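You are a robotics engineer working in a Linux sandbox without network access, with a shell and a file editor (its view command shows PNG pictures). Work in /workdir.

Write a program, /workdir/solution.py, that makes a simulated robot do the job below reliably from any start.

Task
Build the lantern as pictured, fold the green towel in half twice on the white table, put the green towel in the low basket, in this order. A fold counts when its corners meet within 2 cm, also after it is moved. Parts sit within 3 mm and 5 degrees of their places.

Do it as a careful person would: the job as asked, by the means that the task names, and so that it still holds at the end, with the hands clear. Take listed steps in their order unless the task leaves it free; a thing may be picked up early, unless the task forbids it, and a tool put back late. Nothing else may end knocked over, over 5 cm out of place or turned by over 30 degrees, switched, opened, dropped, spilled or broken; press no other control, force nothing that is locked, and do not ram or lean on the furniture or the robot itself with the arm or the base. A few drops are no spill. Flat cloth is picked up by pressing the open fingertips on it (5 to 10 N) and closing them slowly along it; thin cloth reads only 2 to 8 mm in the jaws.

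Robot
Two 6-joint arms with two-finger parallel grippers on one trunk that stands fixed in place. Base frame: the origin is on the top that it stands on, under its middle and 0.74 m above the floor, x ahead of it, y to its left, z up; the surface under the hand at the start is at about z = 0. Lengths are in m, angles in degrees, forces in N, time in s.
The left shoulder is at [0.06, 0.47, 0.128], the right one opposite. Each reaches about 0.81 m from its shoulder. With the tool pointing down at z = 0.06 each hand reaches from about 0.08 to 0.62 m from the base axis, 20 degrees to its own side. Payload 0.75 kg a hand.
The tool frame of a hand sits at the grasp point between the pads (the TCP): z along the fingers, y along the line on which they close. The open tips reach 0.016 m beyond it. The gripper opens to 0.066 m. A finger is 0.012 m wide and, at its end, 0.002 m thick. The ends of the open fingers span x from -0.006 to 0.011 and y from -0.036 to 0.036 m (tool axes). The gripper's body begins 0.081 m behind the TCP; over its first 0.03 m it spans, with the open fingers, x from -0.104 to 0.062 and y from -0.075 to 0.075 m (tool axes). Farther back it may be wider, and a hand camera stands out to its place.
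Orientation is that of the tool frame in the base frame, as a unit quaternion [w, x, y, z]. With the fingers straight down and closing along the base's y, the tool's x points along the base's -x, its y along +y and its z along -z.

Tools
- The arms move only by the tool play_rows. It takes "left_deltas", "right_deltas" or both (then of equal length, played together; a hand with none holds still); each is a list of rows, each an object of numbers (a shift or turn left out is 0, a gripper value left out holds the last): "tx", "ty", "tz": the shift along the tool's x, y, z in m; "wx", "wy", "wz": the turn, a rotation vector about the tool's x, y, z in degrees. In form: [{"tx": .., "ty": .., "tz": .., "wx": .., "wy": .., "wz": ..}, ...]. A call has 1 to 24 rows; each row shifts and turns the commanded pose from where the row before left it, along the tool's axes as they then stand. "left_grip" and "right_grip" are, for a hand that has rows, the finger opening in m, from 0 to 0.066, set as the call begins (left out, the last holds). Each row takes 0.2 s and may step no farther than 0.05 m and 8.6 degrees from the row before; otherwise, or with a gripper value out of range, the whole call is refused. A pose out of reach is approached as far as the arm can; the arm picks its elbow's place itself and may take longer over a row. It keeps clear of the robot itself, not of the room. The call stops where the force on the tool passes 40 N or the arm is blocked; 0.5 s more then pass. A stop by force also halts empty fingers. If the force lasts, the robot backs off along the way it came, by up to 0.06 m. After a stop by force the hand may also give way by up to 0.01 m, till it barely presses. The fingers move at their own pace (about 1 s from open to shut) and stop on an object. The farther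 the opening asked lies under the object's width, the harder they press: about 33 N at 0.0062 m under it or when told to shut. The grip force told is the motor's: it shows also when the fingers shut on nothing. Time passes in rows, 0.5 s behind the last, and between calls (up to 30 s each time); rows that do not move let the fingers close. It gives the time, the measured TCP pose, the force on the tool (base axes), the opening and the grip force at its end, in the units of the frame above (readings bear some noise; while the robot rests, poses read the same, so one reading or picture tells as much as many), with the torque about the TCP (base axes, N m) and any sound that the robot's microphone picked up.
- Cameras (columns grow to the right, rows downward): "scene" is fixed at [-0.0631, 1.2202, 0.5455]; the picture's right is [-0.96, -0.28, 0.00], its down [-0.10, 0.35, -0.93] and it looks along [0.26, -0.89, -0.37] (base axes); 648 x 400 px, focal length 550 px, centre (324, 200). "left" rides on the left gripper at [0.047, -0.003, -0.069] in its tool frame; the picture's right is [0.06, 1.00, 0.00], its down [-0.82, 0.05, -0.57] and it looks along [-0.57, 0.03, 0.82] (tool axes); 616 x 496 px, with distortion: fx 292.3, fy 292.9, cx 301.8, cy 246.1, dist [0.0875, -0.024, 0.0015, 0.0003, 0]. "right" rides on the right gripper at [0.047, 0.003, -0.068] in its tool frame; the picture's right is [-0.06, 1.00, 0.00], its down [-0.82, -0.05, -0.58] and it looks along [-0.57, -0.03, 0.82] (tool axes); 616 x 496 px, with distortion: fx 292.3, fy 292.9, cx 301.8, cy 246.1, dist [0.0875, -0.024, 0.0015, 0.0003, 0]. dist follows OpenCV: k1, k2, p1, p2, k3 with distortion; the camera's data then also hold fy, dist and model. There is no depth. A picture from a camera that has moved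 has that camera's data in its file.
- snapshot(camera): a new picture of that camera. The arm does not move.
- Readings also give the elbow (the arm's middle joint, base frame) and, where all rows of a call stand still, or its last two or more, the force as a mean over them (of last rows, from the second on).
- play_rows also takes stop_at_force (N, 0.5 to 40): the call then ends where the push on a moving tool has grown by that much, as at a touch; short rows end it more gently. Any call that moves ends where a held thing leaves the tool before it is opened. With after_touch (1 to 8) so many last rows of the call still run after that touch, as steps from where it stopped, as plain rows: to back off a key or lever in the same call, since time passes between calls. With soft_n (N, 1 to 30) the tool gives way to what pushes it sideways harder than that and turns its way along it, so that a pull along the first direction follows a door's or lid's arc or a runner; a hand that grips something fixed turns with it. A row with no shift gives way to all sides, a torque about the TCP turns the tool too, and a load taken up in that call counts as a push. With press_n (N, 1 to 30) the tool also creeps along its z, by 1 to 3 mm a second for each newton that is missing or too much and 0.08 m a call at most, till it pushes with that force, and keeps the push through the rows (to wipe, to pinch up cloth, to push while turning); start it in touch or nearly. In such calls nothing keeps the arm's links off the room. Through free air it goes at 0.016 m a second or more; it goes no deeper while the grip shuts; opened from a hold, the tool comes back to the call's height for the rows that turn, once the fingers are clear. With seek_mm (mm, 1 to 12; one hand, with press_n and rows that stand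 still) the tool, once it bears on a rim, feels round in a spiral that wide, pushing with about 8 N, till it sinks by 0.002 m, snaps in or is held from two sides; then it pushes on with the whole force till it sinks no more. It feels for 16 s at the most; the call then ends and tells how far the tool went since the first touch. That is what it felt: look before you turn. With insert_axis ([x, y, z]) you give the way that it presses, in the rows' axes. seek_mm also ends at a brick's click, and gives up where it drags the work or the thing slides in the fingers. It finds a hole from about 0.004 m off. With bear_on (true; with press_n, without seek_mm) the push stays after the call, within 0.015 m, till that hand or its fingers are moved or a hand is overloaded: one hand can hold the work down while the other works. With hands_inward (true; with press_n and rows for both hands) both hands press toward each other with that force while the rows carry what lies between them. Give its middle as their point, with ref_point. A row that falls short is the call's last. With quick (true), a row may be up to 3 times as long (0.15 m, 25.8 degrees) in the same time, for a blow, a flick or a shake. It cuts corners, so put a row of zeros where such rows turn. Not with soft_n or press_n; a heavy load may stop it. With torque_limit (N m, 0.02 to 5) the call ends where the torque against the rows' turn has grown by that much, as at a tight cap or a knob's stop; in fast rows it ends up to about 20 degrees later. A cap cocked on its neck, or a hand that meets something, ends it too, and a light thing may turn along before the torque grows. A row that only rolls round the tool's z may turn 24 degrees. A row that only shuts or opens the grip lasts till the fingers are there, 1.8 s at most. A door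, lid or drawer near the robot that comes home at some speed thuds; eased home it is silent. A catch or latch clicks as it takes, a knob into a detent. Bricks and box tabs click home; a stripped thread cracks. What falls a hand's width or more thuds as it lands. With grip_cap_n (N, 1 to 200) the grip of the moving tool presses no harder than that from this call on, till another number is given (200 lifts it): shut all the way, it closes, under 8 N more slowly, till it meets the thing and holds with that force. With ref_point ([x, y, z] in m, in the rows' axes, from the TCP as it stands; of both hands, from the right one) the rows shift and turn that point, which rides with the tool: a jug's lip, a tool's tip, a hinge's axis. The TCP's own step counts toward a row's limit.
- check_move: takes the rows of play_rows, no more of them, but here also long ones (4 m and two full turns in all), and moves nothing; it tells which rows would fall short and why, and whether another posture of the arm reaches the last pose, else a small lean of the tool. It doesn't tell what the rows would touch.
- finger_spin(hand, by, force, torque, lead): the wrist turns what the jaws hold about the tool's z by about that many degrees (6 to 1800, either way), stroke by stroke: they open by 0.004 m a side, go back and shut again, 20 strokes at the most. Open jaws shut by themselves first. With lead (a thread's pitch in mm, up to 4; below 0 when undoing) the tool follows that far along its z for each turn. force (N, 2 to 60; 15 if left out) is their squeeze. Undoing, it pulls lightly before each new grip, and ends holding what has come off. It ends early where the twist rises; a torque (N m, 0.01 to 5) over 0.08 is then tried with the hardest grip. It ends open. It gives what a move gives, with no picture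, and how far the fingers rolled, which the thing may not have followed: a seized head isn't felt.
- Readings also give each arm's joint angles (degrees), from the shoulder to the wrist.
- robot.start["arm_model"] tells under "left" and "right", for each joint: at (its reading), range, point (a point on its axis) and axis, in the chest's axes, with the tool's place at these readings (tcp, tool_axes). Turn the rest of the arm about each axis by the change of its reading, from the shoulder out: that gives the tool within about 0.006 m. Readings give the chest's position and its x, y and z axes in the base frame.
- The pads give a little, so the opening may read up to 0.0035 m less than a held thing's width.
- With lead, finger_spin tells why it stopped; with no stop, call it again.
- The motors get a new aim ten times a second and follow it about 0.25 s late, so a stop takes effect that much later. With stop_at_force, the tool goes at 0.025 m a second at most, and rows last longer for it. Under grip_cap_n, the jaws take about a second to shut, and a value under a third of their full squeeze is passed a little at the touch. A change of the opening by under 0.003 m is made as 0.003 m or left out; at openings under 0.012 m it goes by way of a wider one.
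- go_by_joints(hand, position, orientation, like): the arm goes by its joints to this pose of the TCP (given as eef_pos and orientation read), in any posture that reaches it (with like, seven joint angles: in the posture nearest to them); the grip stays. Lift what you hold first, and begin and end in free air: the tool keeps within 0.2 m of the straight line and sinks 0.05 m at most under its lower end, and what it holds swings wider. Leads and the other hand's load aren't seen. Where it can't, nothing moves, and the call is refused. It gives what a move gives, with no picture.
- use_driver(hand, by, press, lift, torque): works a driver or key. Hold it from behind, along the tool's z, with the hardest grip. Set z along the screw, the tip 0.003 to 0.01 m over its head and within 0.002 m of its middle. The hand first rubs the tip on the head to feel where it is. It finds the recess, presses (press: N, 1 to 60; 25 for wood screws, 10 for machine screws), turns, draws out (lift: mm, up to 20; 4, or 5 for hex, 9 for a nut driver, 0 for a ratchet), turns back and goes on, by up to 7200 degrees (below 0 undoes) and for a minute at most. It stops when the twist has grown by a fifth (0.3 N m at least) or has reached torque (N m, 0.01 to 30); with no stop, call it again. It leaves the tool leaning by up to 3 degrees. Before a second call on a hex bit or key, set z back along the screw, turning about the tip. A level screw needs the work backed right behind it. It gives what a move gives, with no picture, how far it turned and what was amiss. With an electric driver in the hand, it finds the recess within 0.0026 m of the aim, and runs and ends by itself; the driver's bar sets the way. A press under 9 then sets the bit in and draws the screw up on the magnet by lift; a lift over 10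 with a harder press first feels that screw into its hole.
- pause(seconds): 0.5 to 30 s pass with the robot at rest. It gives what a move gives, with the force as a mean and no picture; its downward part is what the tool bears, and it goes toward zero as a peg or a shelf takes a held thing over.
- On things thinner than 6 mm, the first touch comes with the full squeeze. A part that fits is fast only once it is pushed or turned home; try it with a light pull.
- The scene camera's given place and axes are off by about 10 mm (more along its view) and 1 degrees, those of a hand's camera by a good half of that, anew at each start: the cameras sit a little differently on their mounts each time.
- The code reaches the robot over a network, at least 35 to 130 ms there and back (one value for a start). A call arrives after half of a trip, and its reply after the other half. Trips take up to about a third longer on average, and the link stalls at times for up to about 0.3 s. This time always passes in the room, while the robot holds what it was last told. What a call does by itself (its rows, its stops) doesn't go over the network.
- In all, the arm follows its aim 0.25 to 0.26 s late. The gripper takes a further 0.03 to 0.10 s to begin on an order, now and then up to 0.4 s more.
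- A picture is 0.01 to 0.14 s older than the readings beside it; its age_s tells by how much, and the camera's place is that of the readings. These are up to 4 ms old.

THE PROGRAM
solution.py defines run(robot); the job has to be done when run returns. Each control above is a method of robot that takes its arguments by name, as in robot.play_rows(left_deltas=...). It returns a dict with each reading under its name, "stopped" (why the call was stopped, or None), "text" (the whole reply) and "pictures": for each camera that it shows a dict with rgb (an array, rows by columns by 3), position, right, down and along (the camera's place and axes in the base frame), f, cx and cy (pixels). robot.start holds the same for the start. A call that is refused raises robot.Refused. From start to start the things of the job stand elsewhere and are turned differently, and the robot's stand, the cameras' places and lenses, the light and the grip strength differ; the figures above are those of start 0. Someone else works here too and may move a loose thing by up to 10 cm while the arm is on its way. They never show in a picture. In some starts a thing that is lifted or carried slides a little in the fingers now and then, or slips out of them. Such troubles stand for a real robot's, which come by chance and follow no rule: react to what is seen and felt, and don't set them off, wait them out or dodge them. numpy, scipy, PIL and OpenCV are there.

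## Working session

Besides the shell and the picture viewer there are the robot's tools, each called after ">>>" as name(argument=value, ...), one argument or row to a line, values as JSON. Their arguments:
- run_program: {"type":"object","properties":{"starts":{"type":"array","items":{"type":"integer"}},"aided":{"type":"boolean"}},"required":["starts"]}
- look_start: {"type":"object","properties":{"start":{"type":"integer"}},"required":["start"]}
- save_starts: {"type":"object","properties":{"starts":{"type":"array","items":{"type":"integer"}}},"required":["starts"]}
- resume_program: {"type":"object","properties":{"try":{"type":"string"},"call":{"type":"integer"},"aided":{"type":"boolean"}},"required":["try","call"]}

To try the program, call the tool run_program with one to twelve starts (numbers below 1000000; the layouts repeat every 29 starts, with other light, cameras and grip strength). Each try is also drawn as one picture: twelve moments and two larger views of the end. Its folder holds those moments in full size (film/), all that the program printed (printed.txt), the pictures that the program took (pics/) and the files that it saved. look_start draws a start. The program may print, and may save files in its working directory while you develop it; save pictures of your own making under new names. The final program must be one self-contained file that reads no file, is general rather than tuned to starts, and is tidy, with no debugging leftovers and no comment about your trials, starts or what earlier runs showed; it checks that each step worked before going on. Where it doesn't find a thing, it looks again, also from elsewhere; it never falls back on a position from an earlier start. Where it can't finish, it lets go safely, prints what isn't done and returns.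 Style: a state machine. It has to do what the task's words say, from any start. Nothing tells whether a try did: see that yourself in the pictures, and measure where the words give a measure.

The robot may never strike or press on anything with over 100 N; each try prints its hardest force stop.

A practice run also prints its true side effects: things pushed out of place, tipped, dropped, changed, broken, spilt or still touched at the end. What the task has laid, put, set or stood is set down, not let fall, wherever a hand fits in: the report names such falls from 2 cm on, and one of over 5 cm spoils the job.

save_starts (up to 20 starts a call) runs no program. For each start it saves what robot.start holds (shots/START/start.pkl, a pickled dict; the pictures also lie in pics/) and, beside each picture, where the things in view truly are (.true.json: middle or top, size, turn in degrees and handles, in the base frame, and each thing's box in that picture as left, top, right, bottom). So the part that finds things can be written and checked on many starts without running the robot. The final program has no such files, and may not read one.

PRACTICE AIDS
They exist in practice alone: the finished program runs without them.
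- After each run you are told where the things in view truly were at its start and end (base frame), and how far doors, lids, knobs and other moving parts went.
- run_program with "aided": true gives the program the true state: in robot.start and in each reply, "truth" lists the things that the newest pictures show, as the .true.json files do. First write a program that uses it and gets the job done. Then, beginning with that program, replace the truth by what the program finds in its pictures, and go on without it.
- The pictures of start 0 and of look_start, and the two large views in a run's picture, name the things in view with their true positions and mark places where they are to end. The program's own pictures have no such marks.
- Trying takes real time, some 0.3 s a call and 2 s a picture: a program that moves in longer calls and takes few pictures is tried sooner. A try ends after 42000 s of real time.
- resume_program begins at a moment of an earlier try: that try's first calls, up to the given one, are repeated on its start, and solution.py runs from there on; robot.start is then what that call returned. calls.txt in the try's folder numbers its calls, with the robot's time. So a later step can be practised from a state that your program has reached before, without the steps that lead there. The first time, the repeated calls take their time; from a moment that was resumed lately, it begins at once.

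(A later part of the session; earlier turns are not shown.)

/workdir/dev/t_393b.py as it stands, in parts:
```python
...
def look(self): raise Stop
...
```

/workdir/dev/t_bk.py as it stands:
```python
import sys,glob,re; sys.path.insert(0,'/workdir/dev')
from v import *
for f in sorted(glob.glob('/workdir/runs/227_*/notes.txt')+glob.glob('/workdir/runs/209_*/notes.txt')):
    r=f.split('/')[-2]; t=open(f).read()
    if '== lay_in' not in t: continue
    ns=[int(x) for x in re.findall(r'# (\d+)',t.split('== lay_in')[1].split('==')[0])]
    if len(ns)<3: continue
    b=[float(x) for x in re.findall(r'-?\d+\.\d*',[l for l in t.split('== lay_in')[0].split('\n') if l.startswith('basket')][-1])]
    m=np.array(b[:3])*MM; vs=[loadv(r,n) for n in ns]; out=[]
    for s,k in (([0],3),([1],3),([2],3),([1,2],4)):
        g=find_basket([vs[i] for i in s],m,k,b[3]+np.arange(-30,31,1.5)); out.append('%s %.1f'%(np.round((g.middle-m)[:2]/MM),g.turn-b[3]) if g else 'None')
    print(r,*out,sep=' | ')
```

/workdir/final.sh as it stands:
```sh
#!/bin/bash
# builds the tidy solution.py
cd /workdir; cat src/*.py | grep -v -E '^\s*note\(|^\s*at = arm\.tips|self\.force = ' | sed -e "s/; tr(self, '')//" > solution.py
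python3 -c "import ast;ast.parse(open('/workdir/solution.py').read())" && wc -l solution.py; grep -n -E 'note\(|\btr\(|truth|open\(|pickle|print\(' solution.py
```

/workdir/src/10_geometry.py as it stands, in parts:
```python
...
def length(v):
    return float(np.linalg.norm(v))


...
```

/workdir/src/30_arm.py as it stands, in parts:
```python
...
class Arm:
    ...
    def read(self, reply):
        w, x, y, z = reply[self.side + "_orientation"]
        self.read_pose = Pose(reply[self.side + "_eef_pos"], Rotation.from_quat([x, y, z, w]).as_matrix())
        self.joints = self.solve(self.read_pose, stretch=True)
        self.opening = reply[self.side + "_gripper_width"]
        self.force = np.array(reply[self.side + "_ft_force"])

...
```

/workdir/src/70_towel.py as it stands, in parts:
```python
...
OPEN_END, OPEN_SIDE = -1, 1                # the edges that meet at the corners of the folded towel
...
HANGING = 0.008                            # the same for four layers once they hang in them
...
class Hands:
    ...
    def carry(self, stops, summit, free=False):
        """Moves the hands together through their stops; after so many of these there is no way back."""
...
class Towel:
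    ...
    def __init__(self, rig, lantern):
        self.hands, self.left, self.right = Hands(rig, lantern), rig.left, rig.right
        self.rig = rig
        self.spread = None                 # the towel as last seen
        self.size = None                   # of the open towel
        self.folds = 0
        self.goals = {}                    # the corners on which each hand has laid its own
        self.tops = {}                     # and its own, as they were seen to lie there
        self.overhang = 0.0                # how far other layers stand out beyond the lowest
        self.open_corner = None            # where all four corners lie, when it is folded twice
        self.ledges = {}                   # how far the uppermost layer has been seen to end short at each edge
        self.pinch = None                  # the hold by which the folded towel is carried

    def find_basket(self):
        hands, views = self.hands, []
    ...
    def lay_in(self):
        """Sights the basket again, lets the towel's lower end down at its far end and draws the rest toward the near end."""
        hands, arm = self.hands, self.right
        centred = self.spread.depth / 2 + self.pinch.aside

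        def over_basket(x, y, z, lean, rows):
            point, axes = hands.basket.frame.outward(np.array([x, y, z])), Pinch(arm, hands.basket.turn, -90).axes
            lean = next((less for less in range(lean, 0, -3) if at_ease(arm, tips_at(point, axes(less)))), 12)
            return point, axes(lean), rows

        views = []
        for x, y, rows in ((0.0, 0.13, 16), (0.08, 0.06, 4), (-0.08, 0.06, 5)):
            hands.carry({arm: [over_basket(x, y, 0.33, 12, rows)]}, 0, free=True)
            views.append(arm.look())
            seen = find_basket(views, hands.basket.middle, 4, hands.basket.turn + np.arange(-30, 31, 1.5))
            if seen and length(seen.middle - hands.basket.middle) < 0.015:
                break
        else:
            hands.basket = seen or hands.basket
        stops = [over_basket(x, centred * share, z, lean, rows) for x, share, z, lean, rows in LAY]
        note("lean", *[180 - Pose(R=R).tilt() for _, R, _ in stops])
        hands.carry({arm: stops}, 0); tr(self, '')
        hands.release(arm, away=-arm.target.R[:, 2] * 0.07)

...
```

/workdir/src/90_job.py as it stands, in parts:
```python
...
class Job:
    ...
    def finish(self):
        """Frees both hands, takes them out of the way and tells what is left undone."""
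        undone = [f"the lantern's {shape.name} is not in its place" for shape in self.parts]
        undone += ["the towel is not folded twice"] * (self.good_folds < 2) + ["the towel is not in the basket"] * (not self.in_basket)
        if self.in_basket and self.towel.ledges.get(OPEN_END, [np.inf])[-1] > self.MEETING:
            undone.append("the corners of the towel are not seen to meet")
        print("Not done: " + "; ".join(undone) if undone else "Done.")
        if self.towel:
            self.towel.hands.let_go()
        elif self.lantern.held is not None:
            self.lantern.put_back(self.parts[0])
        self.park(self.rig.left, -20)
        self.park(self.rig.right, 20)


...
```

```bash
cd /workdir && cat src/60_cloth.py
```

```text
# ---------------------------------------------------------------- finding the towel and the basket

LAYER = 0.005                              # what each layer of the towel adds to its height


def level(layers):
    """Height of the uppermost of so many layers."""
    return layers * LAYER - 0.002


def cloth_from_above(view, chart, z):
    """On a chart: how much each place looks like the towel, its brightness, and where the view shows it."""
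    light, valid = view.from_above(chart, z)
    light = light * view.white / view.white[1] / view.arm.tint + 0.002
    green = np.log(light[..., 1] / light[..., 0]) + 0.5 * np.log(light[..., 1] / light[..., 2])
    return np.float32(np.clip((green - 0.15) / 0.25, 0, 1)), np.float32(np.log(light[..., 1] + 0.01)), np.float32(valid)


def slid(image, cells):
    """The image as it is so many cells farther on."""
    return cv2.warpAffine(image, np.float32([[1, 0, -cells[1]], [0, 1, -cells[0]]]), image.shape[::-1])


def line_mean(image, along, start, end):
    """The mean of an image along a line from each of its cells."""
    half = int(max(abs(start), abs(end))) + 1
    kernel = np.zeros((2 * half + 1, 2 * half + 1), np.float32)
    np.add.at(kernel, tuple(np.int32(np.round(half + np.outer(along[:2], np.linspace(start, end, 200))))), 1 / 200)
    return cv2.filter2D(image, -1, kernel, borderType=cv2.BORDER_CONSTANT)


class Corner:
    """A corner of the cloth, with the heading from its tip into the cloth."""

    def __init__(self, tip, inward):
        self.tip, self.inward = np.array(tip, float), inward

    def inset(self, depth):
        return self.tip + direction(self.inward) * depth


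def find_corner(view, guess, slack, uppermost=True):
    """The corner near a guess: that of the uppermost layer, whose edges cast thin shadows, or that of the outline."""
    step, side_length = MM, 0.06
    chart = Chart(guess.tip - slack - side_length - 0.02, guess.tip + slack + side_length + 0.02, step)
    green, bright, valid = cloth_from_above(view, chart, guess.tip[2])
    scores, headings = [], []
    for side in (1, -1):
        angles, rays = guess.inward + side * 45 + np.arange(-24, 25, 3), []
        for angle in angles:
            along, out = direction(angle), direction(angle + side * 90) * MM / step
            greens, brights = (line_mean(image, along, -0.004 / step, 0.004 / step) for image in (green, bright))
            inside, outside = slid(greens, -2.5 * out), slid(greens, 2.5 * out)
            edge = inside - outside
            if uppermost:
                shadow = slid(brights, 2 * out)
                depth = np.minimum(slid(brights, -2 * out), slid(brights, 11 * out) + 0.02) - shadow
                edge = 0.6 * edge + inside * outside * depth / (np.abs(depth) + 0.08)
            shown = np.float32(slid(valid, -6 * out) + slid(valid, 11 * out) > 1.99)
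            total, count = (line_mean(np.float32(image), along, 0.003 / step, side_length / step) for image in (edge * shown, shown))
            rays.append(total / (count + 0.15) * 1.15 - 0.003 * abs(angle - angles.mean()))
        scores.append(np.max(rays, axis=0))
        headings.append(angles[np.argmax(rays, axis=0)])
    away = np.linalg.norm(chart.points(guess.tip[2]) - guess.tip, axis=2) / slack
    merit = np.where((away < 1) & (valid > 0), scores[0] + scores[1] + 0.5 * np.minimum(*scores) - 0.15 * away, -1)
    cell = np.unravel_index(merit.argmax(), merit.shape)
    score = min(scores[0][cell], scores[1][cell])
    note("corner", chart.place(cell) / MM, headings[0][cell], headings[1][cell], "%.2f %.2f" % (scores[0][cell], scores[1][cell]))
    if merit[cell] < 0 or score < 0.38:
        return None
    return Corner(at_height(chart.place(cell), guess.tip[2]), (headings[0][cell] + headings[1][cell]) / 2)


def ledge_width(view, frame, side, z):
    """How far the uppermost layer ends short of the outline on one side of a corner, by the innermost shadow of an edge."""
    chart = Chart(frame.p - 0.09, frame.p + 0.09, MM)
    green, bright, _ = cloth_from_above(view, chart, z)
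    inward, beside, shadows = np.arange(-0.008, 0.045, MM), np.arange(0.012, 0.06, MM), []
    for skew in range(-12, 13, 3):
        lines = frame.outward(direction(0) * inward[:, None, None] + direction(skew + 90 * side) * beside[:, None])
        greens, brights = (chart.lookup(image, lines).mean(1) for image in (green, bright))
        shadows.append((brights[5:] - brights[1:-4]) * (greens[:-5] > 0.8))
    shadow = np.max(shadows, axis=0)
    edges = [i for i in np.flatnonzero(shadow > max(0.2, 0.55 * shadow.max())) if shadow[i] == shadow[max(i - 4, 0):i + 5].max()]
    return inward[3 + edges[-1]] if edges else 0.0


class Spread:
    """The towel's outline in some views, and the four-sided figure that it fills or would fill if it lay open."""

    def __init__(self, views, z):
        self.chart = chart = Chart((0.0, -0.62), (0.72, 0.62), 0.002)
        seen, green = np.zeros((2, *chart.shape))
        for view in views:
            cloth, _, valid = cloth_from_above(view, chart, z)
            weight = valid * (view.camera.p[2] / np.sum((chart.points() - view.camera.p) ** 2, axis=2)) ** 2
            seen, green = seen + weight, green + weight * cloth
        mask = cv2.morphologyEx(np.uint8(green > 0.5 * seen), cv2.MORPH_OPEN, disc(2))
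        _, labels, stats, _ = cv2.connectedComponentsWithStats(mask)
        areas = np.r_[0, stats[1:, cv2.CC_STAT_AREA]] * chart.step ** 2
        self.mask, self.area, self.z = np.uint8(labels == areas.argmax()), areas.max(), z
        cells = max(cv2.findContours(self.mask, cv2.RETR_EXTERNAL, cv2.CHAIN_APPROX_NONE)[0], key=len)[:, 0, ::-1]
        self.rim = chart.place(cells)
        self.unseen = self.rim[cv2.erode(np.uint8(seen > 0), disc(3))[tuple(cells.T)] == 0]

    def measure(self):
        """Finds the corners, the middle, the heading of the sides that run away from the robot, and the size."""
        self.corners = self.four_sides(self.z)
        for corner in self.corners:
            outermost = self.rim[(self.rim @ direction(corner.inward)[:2]).argmin()]
            if self.flap(corner) is None and length(outermost - corner.tip[:2]) < 0.035:
                corner.tip = at_height(outermost, self.z) - direction(corner.inward) * 0.003
        a, b, c, d = (at_height(corner.tip, 0) for corner in self.corners)
        self.middle, self.turn = (a + b + c + d) / 4, heading(b + c - a - d + np.cross(c + d - a - b, UP))
        self.depth, self.width = length(b + c - a - d) / 2, length(c + d - a - b) / 2
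        return self

    def leading_spot(self, way, margin):
        """The place on the towel that lies foremost when it slides this way, a margin inside its rim."""
        inside = cv2.distanceTransform(self.mask, cv2.DIST_L2, 5) * self.chart.step
        spots = self.middle + unit(way) * np.arange(0, 0.3, 0.005)[:, None]
        return spots[np.flatnonzero(np.r_[True, self.chart.lookup(inside, spots)[1:] >= margin]).max()]

    def four_sides(self, z):
        """The corners in turn: near right, far right, far left, near left."""
        tangents = np.roll(self.rim, -6, 0) - np.roll(self.rim, 6, 0)
        facing = np.degrees(np.arctan2(tangents[:, 1], tangents[:, 0])) - 90
        turn = max(range(-44, 46), key=lambda t: np.exp(-(((facing - t + 45) % 90 - 45) / 8) ** 2).sum() * (1 - abs(t) / 200))
        sides = []
        for nominal in turn + np.array([180, 270, 0, 90]):
            lines = []
            for angle in nominal + np.arange(-18, 19):
                normal = direction(angle)[:2]
                offsets = self.rim[np.abs(wrapped(facing - angle)) < 25] @ normal
                support = (np.abs(offsets - offsets[:, None]) < 0.003).sum(1)
                lines += [(support.max(), angle, offsets[support == support.max()].mean())] if len(offsets) else []
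            if not lines:
                raise Trouble("the towel's outline has no four sides")
            sides.append(max(lines)[1:])
        return [Corner(at_height(np.linalg.solve([direction(a)[:2], direction(b)[:2]], [s, t]), z), a + wrapped(b - a) / 2 + 180)
                for (a, s), (b, t) in zip(sides, sides[1:] + sides[:1])]

    def flap(self, corner):
        """Where a corner should lie that has been turned over onto the towel; None if it lies out flat."""
        nearest = self.rim[np.linalg.norm(self.rim - corner.tip[:2], axis=1).argmin()]
        if length(nearest - corner.tip[:2]) < 0.025:
            return None
        crease = self.rim[np.linalg.norm(self.rim - nearest, axis=1) < 0.7 * length(nearest - corner.tip[:2])]
        normal = at_height(np.linalg.svd(crease - crease.mean(0), full_matrices=False)[2][1], 0)
        depth = (at_height(crease.mean(0), 0) - corner.tip) @ normal
        tip = corner.tip + normal * 2 * depth
        return Corner(at_height(tip, level(2)), 2 * heading(normal) + 180 - corner.inward)


class Basket:
    """The low wire basket: the middle of its floor and the heading of its long sides."""

    LENGTH, WIDTH, HEIGHT = 0.368, 0.188, 0.068    # of its rim
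    FLOOR = 0.005

    def __init__(self, middle, turn):
        self.frame, self.middle, self.turn = Pose(middle, about_z(turn)), middle, turn

    def clearance(self, points):
        beyond = np.abs(self.frame.inward(points)) - [self.LENGTH / 2, self.WIDTH / 2, self.HEIGHT]
        return np.where(beyond.max(1) > 0, np.linalg.norm(np.maximum(beyond, 0), axis=1), beyond.max(1)).min()

    def overstep(self, points):
        """How far beyond its walls those of the points lie that are lower than its rim."""
        beyond = np.abs(self.frame.inward(points)) - [self.LENGTH / 2, self.WIDTH / 2, self.HEIGHT]
        return beyond[beyond[:, 2] < 0.003, :2].max()


def find_basket(views, near, sides_needed, turns=np.arange(-90, 90, 1.5)):
    """The basket near a place, by the dark wire of its rim; None unless so many of its sides show."""
    chart = Chart(near - 0.42, near + 0.42, 0.003)
    wire, seen = np.zeros((2, *chart.shape), np.float32)
    for view in views:
        light, valid = view.from_above(chart, Basket.HEIGHT)
        bright = np.log(light[..., 1] + 0.02)
        valid = cv2.erode(np.uint8(valid & ~(cv2.morphologyEx(np.uint8(is_green(light)), cv2.MORPH_OPEN, disc(3)) > 0)), disc(2))
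        wire += valid * np.clip(cv2.morphologyEx(bright, cv2.MORPH_BLACKHAT, disc(3)), 0, 1.2) * np.clip(1.5 - 5 * light[..., 1], 0, 1)
        seen += valid
    shown = np.float32(seen > 0)
    wire = blurred(wire / np.maximum(seen, 1), 0.6)
    best = (0.0, None, None)
    for turn in turns:
        sides = []
        for angle, long, apart in ((turn, Basket.LENGTH, Basket.WIDTH), (turn + 90, Basket.WIDTH, Basket.LENGTH)):
            half, out = (long / 2 - 0.015) / chart.step, direction(angle + 90) / chart.step
            total, count = (line_mean(image, direction(angle), -half, half) for image in (wire, shown))
            line = total / (count + 0.1)
            sides += [slid(line, out * way * apart / 2) - 0.5 * slid(line, out * way * (apart / 2 + 0.009)) for way in (1, -1)]
        merit = np.mean(sides, axis=0) + np.sort(sides, axis=0)[-sides_needed]
        if merit.max() > best[0]:
            cell = np.unravel_index(merit.argmax(), merit.shape)
            best = (merit.max(), Basket(at_height(chart.place(cell), 0), turn), sorted(side[cell] for side in sides))
    note("basket", best[1] and best[1].middle / MM, best[1] and best[1].turn, np.array(best[2] or [0]) * 100)
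    return best[1] if best[1] and best[2][-sides_needed] > 0.3 else None
```

```bash
cd /workdir && cat dev/v.py && sed -i 's/^from v import \*/import lib; lib.note=lambda *a:None\nfrom v import */' dev/t_bk.py && time python3 dev/t_bk.py
```

```text
import sys; sys.path.insert(0,'/workdir/dev')
from lib import *
def loadv(run,i,rig=None):
    run=glob.glob(f'/workdir/runs/{run}*')[0]; d=pickle.load(open(f'{run}/v{i:03d}.pkl','rb'))
    rig=rig or Rig(FakeRobot(int(run.split('start')[1]))); a=getattr(rig,d['side'])
    a.errors=d['errors']; a.mount=Pose(*d['mount']); a.joints=d['joints']; a.opening=d['opening']
    v=View(d['pic'],a); v.truth=d.get('truth'); return v
def whole(v,label='',k=0.75):
    im=cv2.resize(cv2.rotate(rgb8(v),cv2.ROTATE_180),None,fx=k,fy=k,interpolation=cv2.INTER_AREA); cv2.putText(im,str(label),(4,16),0,0.55,(0,255,255),1); return im
if __name__=='__main__':
    tiles([whole(loadv(sys.argv[1],int(i)),i,float(sys.argv[3])) for i in sys.argv[4:]],int(sys.argv[2]))
209_start373 | [0. 9.] -1.5 | None | [3. 3.] 0.0 | [3. 0.] 0.0
209_start381 | [-3.  6.] -1.5 | None | [-3. -3.] 0.0 | [-3. -3.] 0.0
209_start387 | [-3.  9.] 0.0 | None | [-3. -3.] 0.0 | [-3. -3.] 0.0
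209_start391 | [3. 6.] -1.5 | None | [3. 0.] 0.0 | None
227_start404 | [0. 9.] 0.0 | None | [0. 0.] 0.0 | [0. 0.] 0.0
227_start405 | [ 3. 12.] 0.0 | [0. 3.] 1.5 | [0. 3.] -1.5 | [3. 0.] 0.0
227_start406 | [-3.  9.] 0.0 | [0. 0.] -1.5 | [0. 0.] -1.5 | [0. 0.] -1.5
227_start407 | [-3.  9.] 0.0 | [-3.  3.] 1.5 | [-3.  0.] 0.0 | [-3.  0.] 0.0
227_start410 | [-3.  9.] 0.0 | None | [-3.  0.] 1.5 | None
227_start413 | [3. 9.] 0.0 | [3. 0.] 0.0 | [3. 0.] 0.0 | [3. 0.] 0.0
real	0m39.625s
user	0m39.632s
sys	0m0.091s
```

```bash
cd /workdir && python3 - <<'E'
import glob,re
for f in sorted(glob.glob('/workdir/runs/*/notes.txt')):
    t=open(f).read()
    if '== lay_in' not in t: continue
    pk=t.split('== lay_in')[0].split('== pick_up')[-1]
    s=t.split('== lay_in')[1].split('==')[0]
    print(f.split('/')[-2],[l.split()[1] for l in pk.split('\n') if l.startswith('shut')],[l.split()[-1] for l in pk.split('\n') if l.startswith('carried')],[l.split()[-1] for l in s.split('\n') if l.startswith('carried')])
E
```

```text
066_start104 ['[7.'] ['8.6'] ['8.2', '8.2']
068_start114 ['[10.5'] ['10.4'] ['10.4', '10.4']
068_start116 ['[6.3'] ['7.8'] ['7.6', '7.6']
068_start118 ['[10.9'] ['9.9'] ['9.3', '8.6']
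068_start119 ['['] ['8.1'] ['6.8', '6.8']
068_start120 ['[8.3'] ['8.1'] ['7.8', '7.9']
073_start120 ['10.8'] ['9.4'] ['8.7', '8.7']
074_start123 ['10.3'] ['9.7'] ['9.2', '9.3']
074_start124 ['7.6'] ['6.9'] ['6.6', '6.6']
074_start125 ['12.5'] ['11.2'] ['8.6', '8.9']
074_start127 ['12.0'] ['9.6'] ['9.4', '9.4']
074_start128 ['10.0'] ['9.2'] ['9.2', '8.9']
074_start129 ['10.5'] ['9.3'] ['9.3', '9.3']
076_start130 ['10.9'] ['9.0'] ['9.0', '9.0', '9.0']
076_start132 ['10.3'] ['9.7'] ['9.1', '9.1', '9.1', '9.2']
077_start133 ['10.3'] ['9.2'] ['8.9', '8.9', '9.0', '8.9']
078_start130 ['10.9'] ['9.0'] ['9.0', '9.0', '9.0']
083_start133 ['9.7'] ['9.0'] ['8.9', '8.9', '8.8', '9.0']
084_start130 ['11.3'] ['10.1'] ['9.7', '9.7', '9.7']
086_start143 ['13.0'] ['12.3'] ['9.5', '9.5', '9.9']
086_start145 ['10.2'] ['9.9'] ['9.6', '9.6', '9.9']
086_start146 ['12.6'] ['12.0'] ['9.5', '9.5', '9.5']
086_start147 ['10.8'] ['9.9'] ['9.4', '9.4', '9.4']
086_start148 ['12.7'] ['12.0'] ['11.0', '11.0', '11.0', '11.0']
086_start149 ['11.5'] ['10.2'] ['9.9', '9.9', '10.5']
086_start155 ['13.6'] ['12.8'] ['12.4', '12.4', '12.4', '12.4']
086_start164 ['12.2'] ['11.4'] ['11.2', '11.2', '11.7']
086_start171 ['10.2'] ['9.2'] ['8.8', '8.8', '8.8', '9.2']
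106_start209 ['9.5'] ['8.5'] ['8.5', '8.5', '8.5']
106_start210 ['10.5'] ['9.3'] ['9.3', '9.3', '9.3']
106_start211 ['10.3'] ['9.2'] ['8.9', '8.9', '8.9', '8.9']
106_start214 ['9.9'] ['8.6'] ['8.5', '8.5', '8.5']
106_start215 ['9.5'] ['8.7'] ['9.0', '9.0', '8.7']
106_start216 ['9.9'] ['8.7'] ['8.7', '8.7', '8.7']
106_start217 ['9.4'] ['8.4'] ['8.4', '8.4', '8.4']
106_start221 ['9.7'] ['8.7'] ['8.7', '8.7', '8.7', '8.7']
106_start222 ['9.8'] ['9.1'] ['9.1', '9.1', '9.1', '9.1']
107_start209 ['9.5'] ['8.3'] ['8.5', '8.5', '8.5']
108_start216 ['9.9'] ['7.0'] ['6.8', '6.8', '6.8']
114_start213 ['9.0'] ['9.0'] ['9.0', '9.0', '9.0', '9.0']
115_start230 ['8.7'] ['8.6'] ['8.5', '8.5', '8.5', '8.6']
115_start232 ['12.0'] ['11.5'] ['9.0', '9.0', '9.2', '9.2']
115_start234 ['8.3'] ['8.0'] ['8.0', '8.0', '8.0']
115_start235 ['8.6'] ['8.6'] ['8.6', '8.6', '8.6', '8.6']
115_start236 ['8.7'] ['8.4'] ['8.3', '8.3', '8.3']
115_start238 ['8.8'] ['8.4'] ['8.4', '8.4', '8.4']
115_start239 ['11.5'] ['11.1'] ['7.3', '7.3', '7.2']
115_start242 ['8.5'] ['8.3'] ['8.3', '8.3', '8.3']
115_start251 ['10.8'] ['10.8'] ['8.6', '8.6', '8.6', '8.6']
120_start240 ['9.1'] ['8.3', '8.3'] ['8.6', '8.6', '8.6', '8.6']
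120_start243 ['10.5'] ['8.6', '8.6'] ['8.6', '8.6', '8.6']
120_start244 ['10.0'] ['8.6', '8.6'] ['8.6', '8.6', '8.4']
120_start245 ['11.0'] ['8.8', '8.8'] ['8.8', '8.8', '8.8', '9.0']
120_start246 ['9.4'] ['8.6', '8.6'] ['8.6', '8.6', '8.6', '8.6']
120_start247 ['10.3'] ['9.1', '9.1'] ['8.9', '8.9', '8.9']
120_start249 ['12.0'] ['9.9', '9.9'] ['9.7', '9.7', '9.7', '9.7']
120_start250 ['11.5'] ['9.2', '9.2'] ['8.9', '8.9', '8.9', '8.9']
120_start252 ['10.8'] ['9.4', '9.4'] ['9.2', '9.2', '9.2']
120_start258 ['9.7'] ['9.0', '8.8'] ['8.8', '8.8', '8.8', '8.8']
126_start253 ['10.0'] ['8.7', '8.7'] ['8.7', '8.7', '8.7', '8.7']
126_start254 ['11.3'] ['9.4', '9.4'] ['9.4', '9.0', '9.4', '9.0']
126_start255 ['9.9'] ['8.6', '8.6'] ['8.6', '8.6', '8.6']
126_start256 ['9.5'] ['8.0', '8.4'] ['8.0', '8.0', '8.0', '7.7']
126_start257 ['10.4'] ['9.0', '9.0'] ['9.0', '9.0', '9.0']
126_start259 ['9.5'] ['8.5', '8.5'] ['8.5', '8.5', '8.3']
126_start260 ['9.3'] ['8.4', '8.4'] ['8.3', '8.3', '8.3', '8.3']
126_start261 ['11.0'] ['9.0', '9.0'] ['9.0', '9.0', '9.0', '8.8']
126_start262 ['9.6'] ['8.4', '8.4'] ['8.4', '7.8']
126_start264 ['10.2'] ['8.9', '8.7'] ['8.7', '8.7', '8.7', '8.9']
126_start265 ['8.5'] ['7.7', '7.7'] ['7.5', '7.5', '7.5', '7.5']
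150_start255 ['10.3'] ['8.8', '8.8'] ['8.8', '8.8', '8.8', '8.6']
155_start283 ['10.2'] ['9.0', '9.0'] ['9.0', '9.0', '9.0', '9.0']
155_start286 ['10.6'] ['9.0', '9.0'] ['9.0', '9.0', '9.0', '9.0']
155_start290 ['9.9'] ['8.4', '8.4'] ['8.4', '8.4', '8.4']
155_start291 ['11.2'] ['8.8', '8.8'] ['8.8', '8.8', '8.8']
155_start292 ['10.5'] ['8.8', '8.8'] ['8.5', '8.5', '8.5', '8.5']
155_start293 ['10.9'] ['9.5', '9.5'] ['9.5', '9.5', '9.5']
155_start294 ['10.3'] ['8.8', '8.8'] ['8.6', '8.6', '8.6']
155_start295 ['10.5'] ['9.0', '9.1'] ['9.0', '9.0', '9.0']
155_start296 ['10.8'] ['9.2', '9.2'] ['9.2', '9.2', '9.2']
155_start297 ['9.6'] ['9.1', '9.1'] ['9.1', '9.1', '9.1', '8.9']
155_start299 ['9.4'] ['8.4', '8.4'] ['8.5', '8.5', '8.4']
175_start290 ['9.3'] ['8.7', '8.4'] ['8.4', '8.4', '8.4']
175_start295 ['9.5'] ['8.5', '8.7'] ['8.5', '8.5', '8.4']
175_start299 ['9.1'] ['8.5', '8.5'] ['8.5', '8.5', '8.5']
175_start311 ['10.7'] ['9.2', '9.2'] ['9.2', '9.2', '9.2']
175_start323 ['10.7'] ['9.1', '9.1'] ['8.8', '8.8', '8.8']
175_start326 ['9.3'] ['8.5', '8.5'] ['8.4', '8.4', '8.4']
175_start327 ['9.6'] ['9.0', '9.0'] ['9.0', '9.0', '9.0', '9.0']
175_start329 ['10.1'] ['9.4', '9.4'] ['9.4', '9.4', '9.4']
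175_start331 ['9.5'] ['8.6', '8.5'] ['8.4', '8.4', '8.4']
175_start332 ['9.1'] ['8.4', '8.4'] ['8.4', '8.4', '8.4']
175_start340 ['10.7'] ['9.2', '9.5'] ['9.2', '9.2', '9.2', '9.2']
175_start352 ['10.6'] ['8.7', '8.7'] ['8.7', '8.4', '8.4']
176_start334 ['10.5'] ['9.2', '9.2'] ['9.0', '9.0', '8.8']
176_start335 ['10.5'] ['9.0', '9.0'] ['9.0', '9.0', '9.0', '8.8']
176_start337 ['9.9'] ['8.7', '8.7'] ['8.7', '8.7', '8.7', '8.7']
176_start338 ['9.0'] ['8.6', '8.6'] ['8.6', '8.6', '8.2']
176_start339 ['9.0'] ['8.6', '8.6'] ['8.6', '8.6', '8.6', '8.6']
176_start341 ['9.5'] ['8.8', '8.8'] ['8.8', '8.8', '8.8', '8.8']
176_start342 ['10.1'] ['9.2', '9.2'] ['9.1', '9.1', '9.1', '9.0']
176_start343 ['14.4'] ['13.3', '13.3'] ['13.3', '13.3', '13.3', '13.3']
176_start344 ['9.4'] ['8.6', '9.0'] ['8.6', '8.6', '8.6']
176_start345 ['9.0'] ['8.6', '8.6'] ['8.6', '8.6', '8.6']
176_start346 ['9.2'] ['8.6', '8.6'] ['8.3', '8.3', '8.3', '8.6']
177_start336 ['14.1'] ['12.7', '12.5'] ['11.6', '11.6', '11.2']
197_start362 ['8.8'] ['8.6', '8.5'] ['8.5', '8.5', '8.5', '8.5']
197_start366 ['9.9'] ['9.2', '8.9'] ['8.9', '8.9', '8.9', '8.9']
197_start371 ['8.9'] ['8.3', '8.3'] ['8.3', '8.3', '7.9']
201_start371 ['9.2'] ['8.9', '8.9'] ['8.6', '8.6', '8.6']
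209_start372 ['10.6'] ['9.1', '9.1'] ['8.7', '8.7', '8.7']
209_start373 ['10.3'] ['8.7', '8.7'] ['8.7', '8.7', '8.7', '8.7']
209_start374 ['10.1'] ['9.0', '9.0'] ['9.0', '9.0', '9.0']
209_start381 ['9.2'] ['8.5', '8.5'] ['8.2', '8.2', '8.2', '8.2']
209_start384 ['10.4'] ['8.8', '8.8'] ['8.8', '8.8', '8.8']
209_start387 ['9.9'] ['9.1', '9.1'] ['8.7', '8.7', '8.7', '8.7']
209_start388 ['9.2'] ['8.6', '8.6'] ['8.6', '8.6', '8.6']
209_start389 ['12.1'] ['9.9', '9.7'] ['9.5', '9.5', '9.5']
209_start390 ['10.6'] ['9.2', '9.1'] ['9.0', '9.0', '9.0']
209_start391 ['9.6'] ['8.7', '8.7'] ['8.4', '8.4', '8.4', '8.4']
216_start403 ['9.7'] ['8.9', '8.9'] ['8.9', '8.9', '8.9', '8.9']
227_start404 ['10.4'] ['8.9', '8.9'] ['8.9', '8.9', '8.9', '8.7']
227_start405 ['8.6'] ['8.3', '8.3'] ['7.9', '7.9', '7.9', '6.8']
227_start406 ['8.6'] ['8.4', '8.0'] ['7.6', '7.6', '7.6', '7.6']
227_start407 ['10.1'] ['8.8', '8.8'] ['8.6', '8.8', '8.8', '8.6']
227_start410 ['9.8'] ['8.6', '8.6'] ['8.5', '8.5', '8.5', '8.4']
227_start411 ['8.6'] ['8.4', '8.4'] ['7.8', '7.8', '7.8']
227_start413 ['8.7'] ['8.1', '8.4'] ['6.7', '6.7', '6.7', '6.7']
```

```bash
cd /workdir && python3 - <<'E'
import re
p='src/70_towel.py'; s=open(p).read()
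old=s[s.index("        views = []\n        for x, y, rows in ((0.0, 0.13, 16)"):s.index("        stops = [over_basket(x, centred")]
new='''        known = hands.basket
        for x, y, rows in ((0.0, 0.13, 16), (0.08, 0.06, 4), (-0.08, 0.06, 5)):
            hands.carry({arm: [over_basket(x, y, 0.33, 12, rows)]}, 0, free=True)
            seen = find_basket([arm.look()], hands.basket.middle, 3, known.turn + np.arange(-30, 31, 1.5))
            if seen and length(seen.middle - known.middle) < 0.015:
                hands.basket = known
                break
            hands.basket = seen or hands.basket
        self.layer_lost = arm.opening < HANGING - 0.0006
'''
s=s.replace(old,new)
s=s.replace('''        self.pinch = None                  # the hold by which the folded towel is carried
''','''        self.pinch = None                  # the hold by which the folded towel is carried
        self.layer_lost = False            # whether a layer has slipped from it on the way
''')
open(p,'w').write(s)
p='src/90_job.py'; s=open(p).read()
s=s.replace("if self.in_basket and self.towel.ledges.get(OPEN_END, [np.inf])[-1] > self.MEETING:","if self.in_basket and (self.towel.layer_lost or self.towel.ledges.get(OPEN_END, [np.inf])[-1] > self.MEETING):")
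open(p,'w').write(s)
E
./final.sh; python3 dev/unused.py; ls runs/220_start412; cat runs/220_start412/printed.txt; ls runs/220_start412/pics | wc -l
```

```text
2294 solution.py
2134:            print(f"{self.state}: {trouble}")
2240:            print("check_fold: the corners do not meet")
2282:        print("Not done: " + "; ".join(undone) if undone else "Done.")
unused def run
undefined {'Rotation', 'cv2', 'least_squares', 'np'}
long []
blank runs []
calls.txt
film
film.png
pics
printed.txt
solution.py
pick_part: the fingers have missed the band
pick_part: the fingers have missed the band
pick_part: stopped in row 2 (left hand): the held thing left the tool
pick_part: the band has been moved
pick_part: the fingers have missed the band
pick_part: the band is not held as it should be
pick_part: the fingers have missed the band
pick_part: the fingers have missed the band
pick_part: the fingers have missed the band
pick_part: the fingers have missed the band
pick_part: the fingers have missed the band
fit_part: stopped in row 9 (left hand): the held thing left the tool
check_part: the band does not sit in its place
pick_part: the band is not in sight
check_part: the band does not sit in its place
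pick_part: the band is not in sight
check_part: the band does not sit in its place
Not done: the lantern's band is not in its place; the lantern's crown is not in its place; the towel is not folded twice; the towel is not in the basket
236
```

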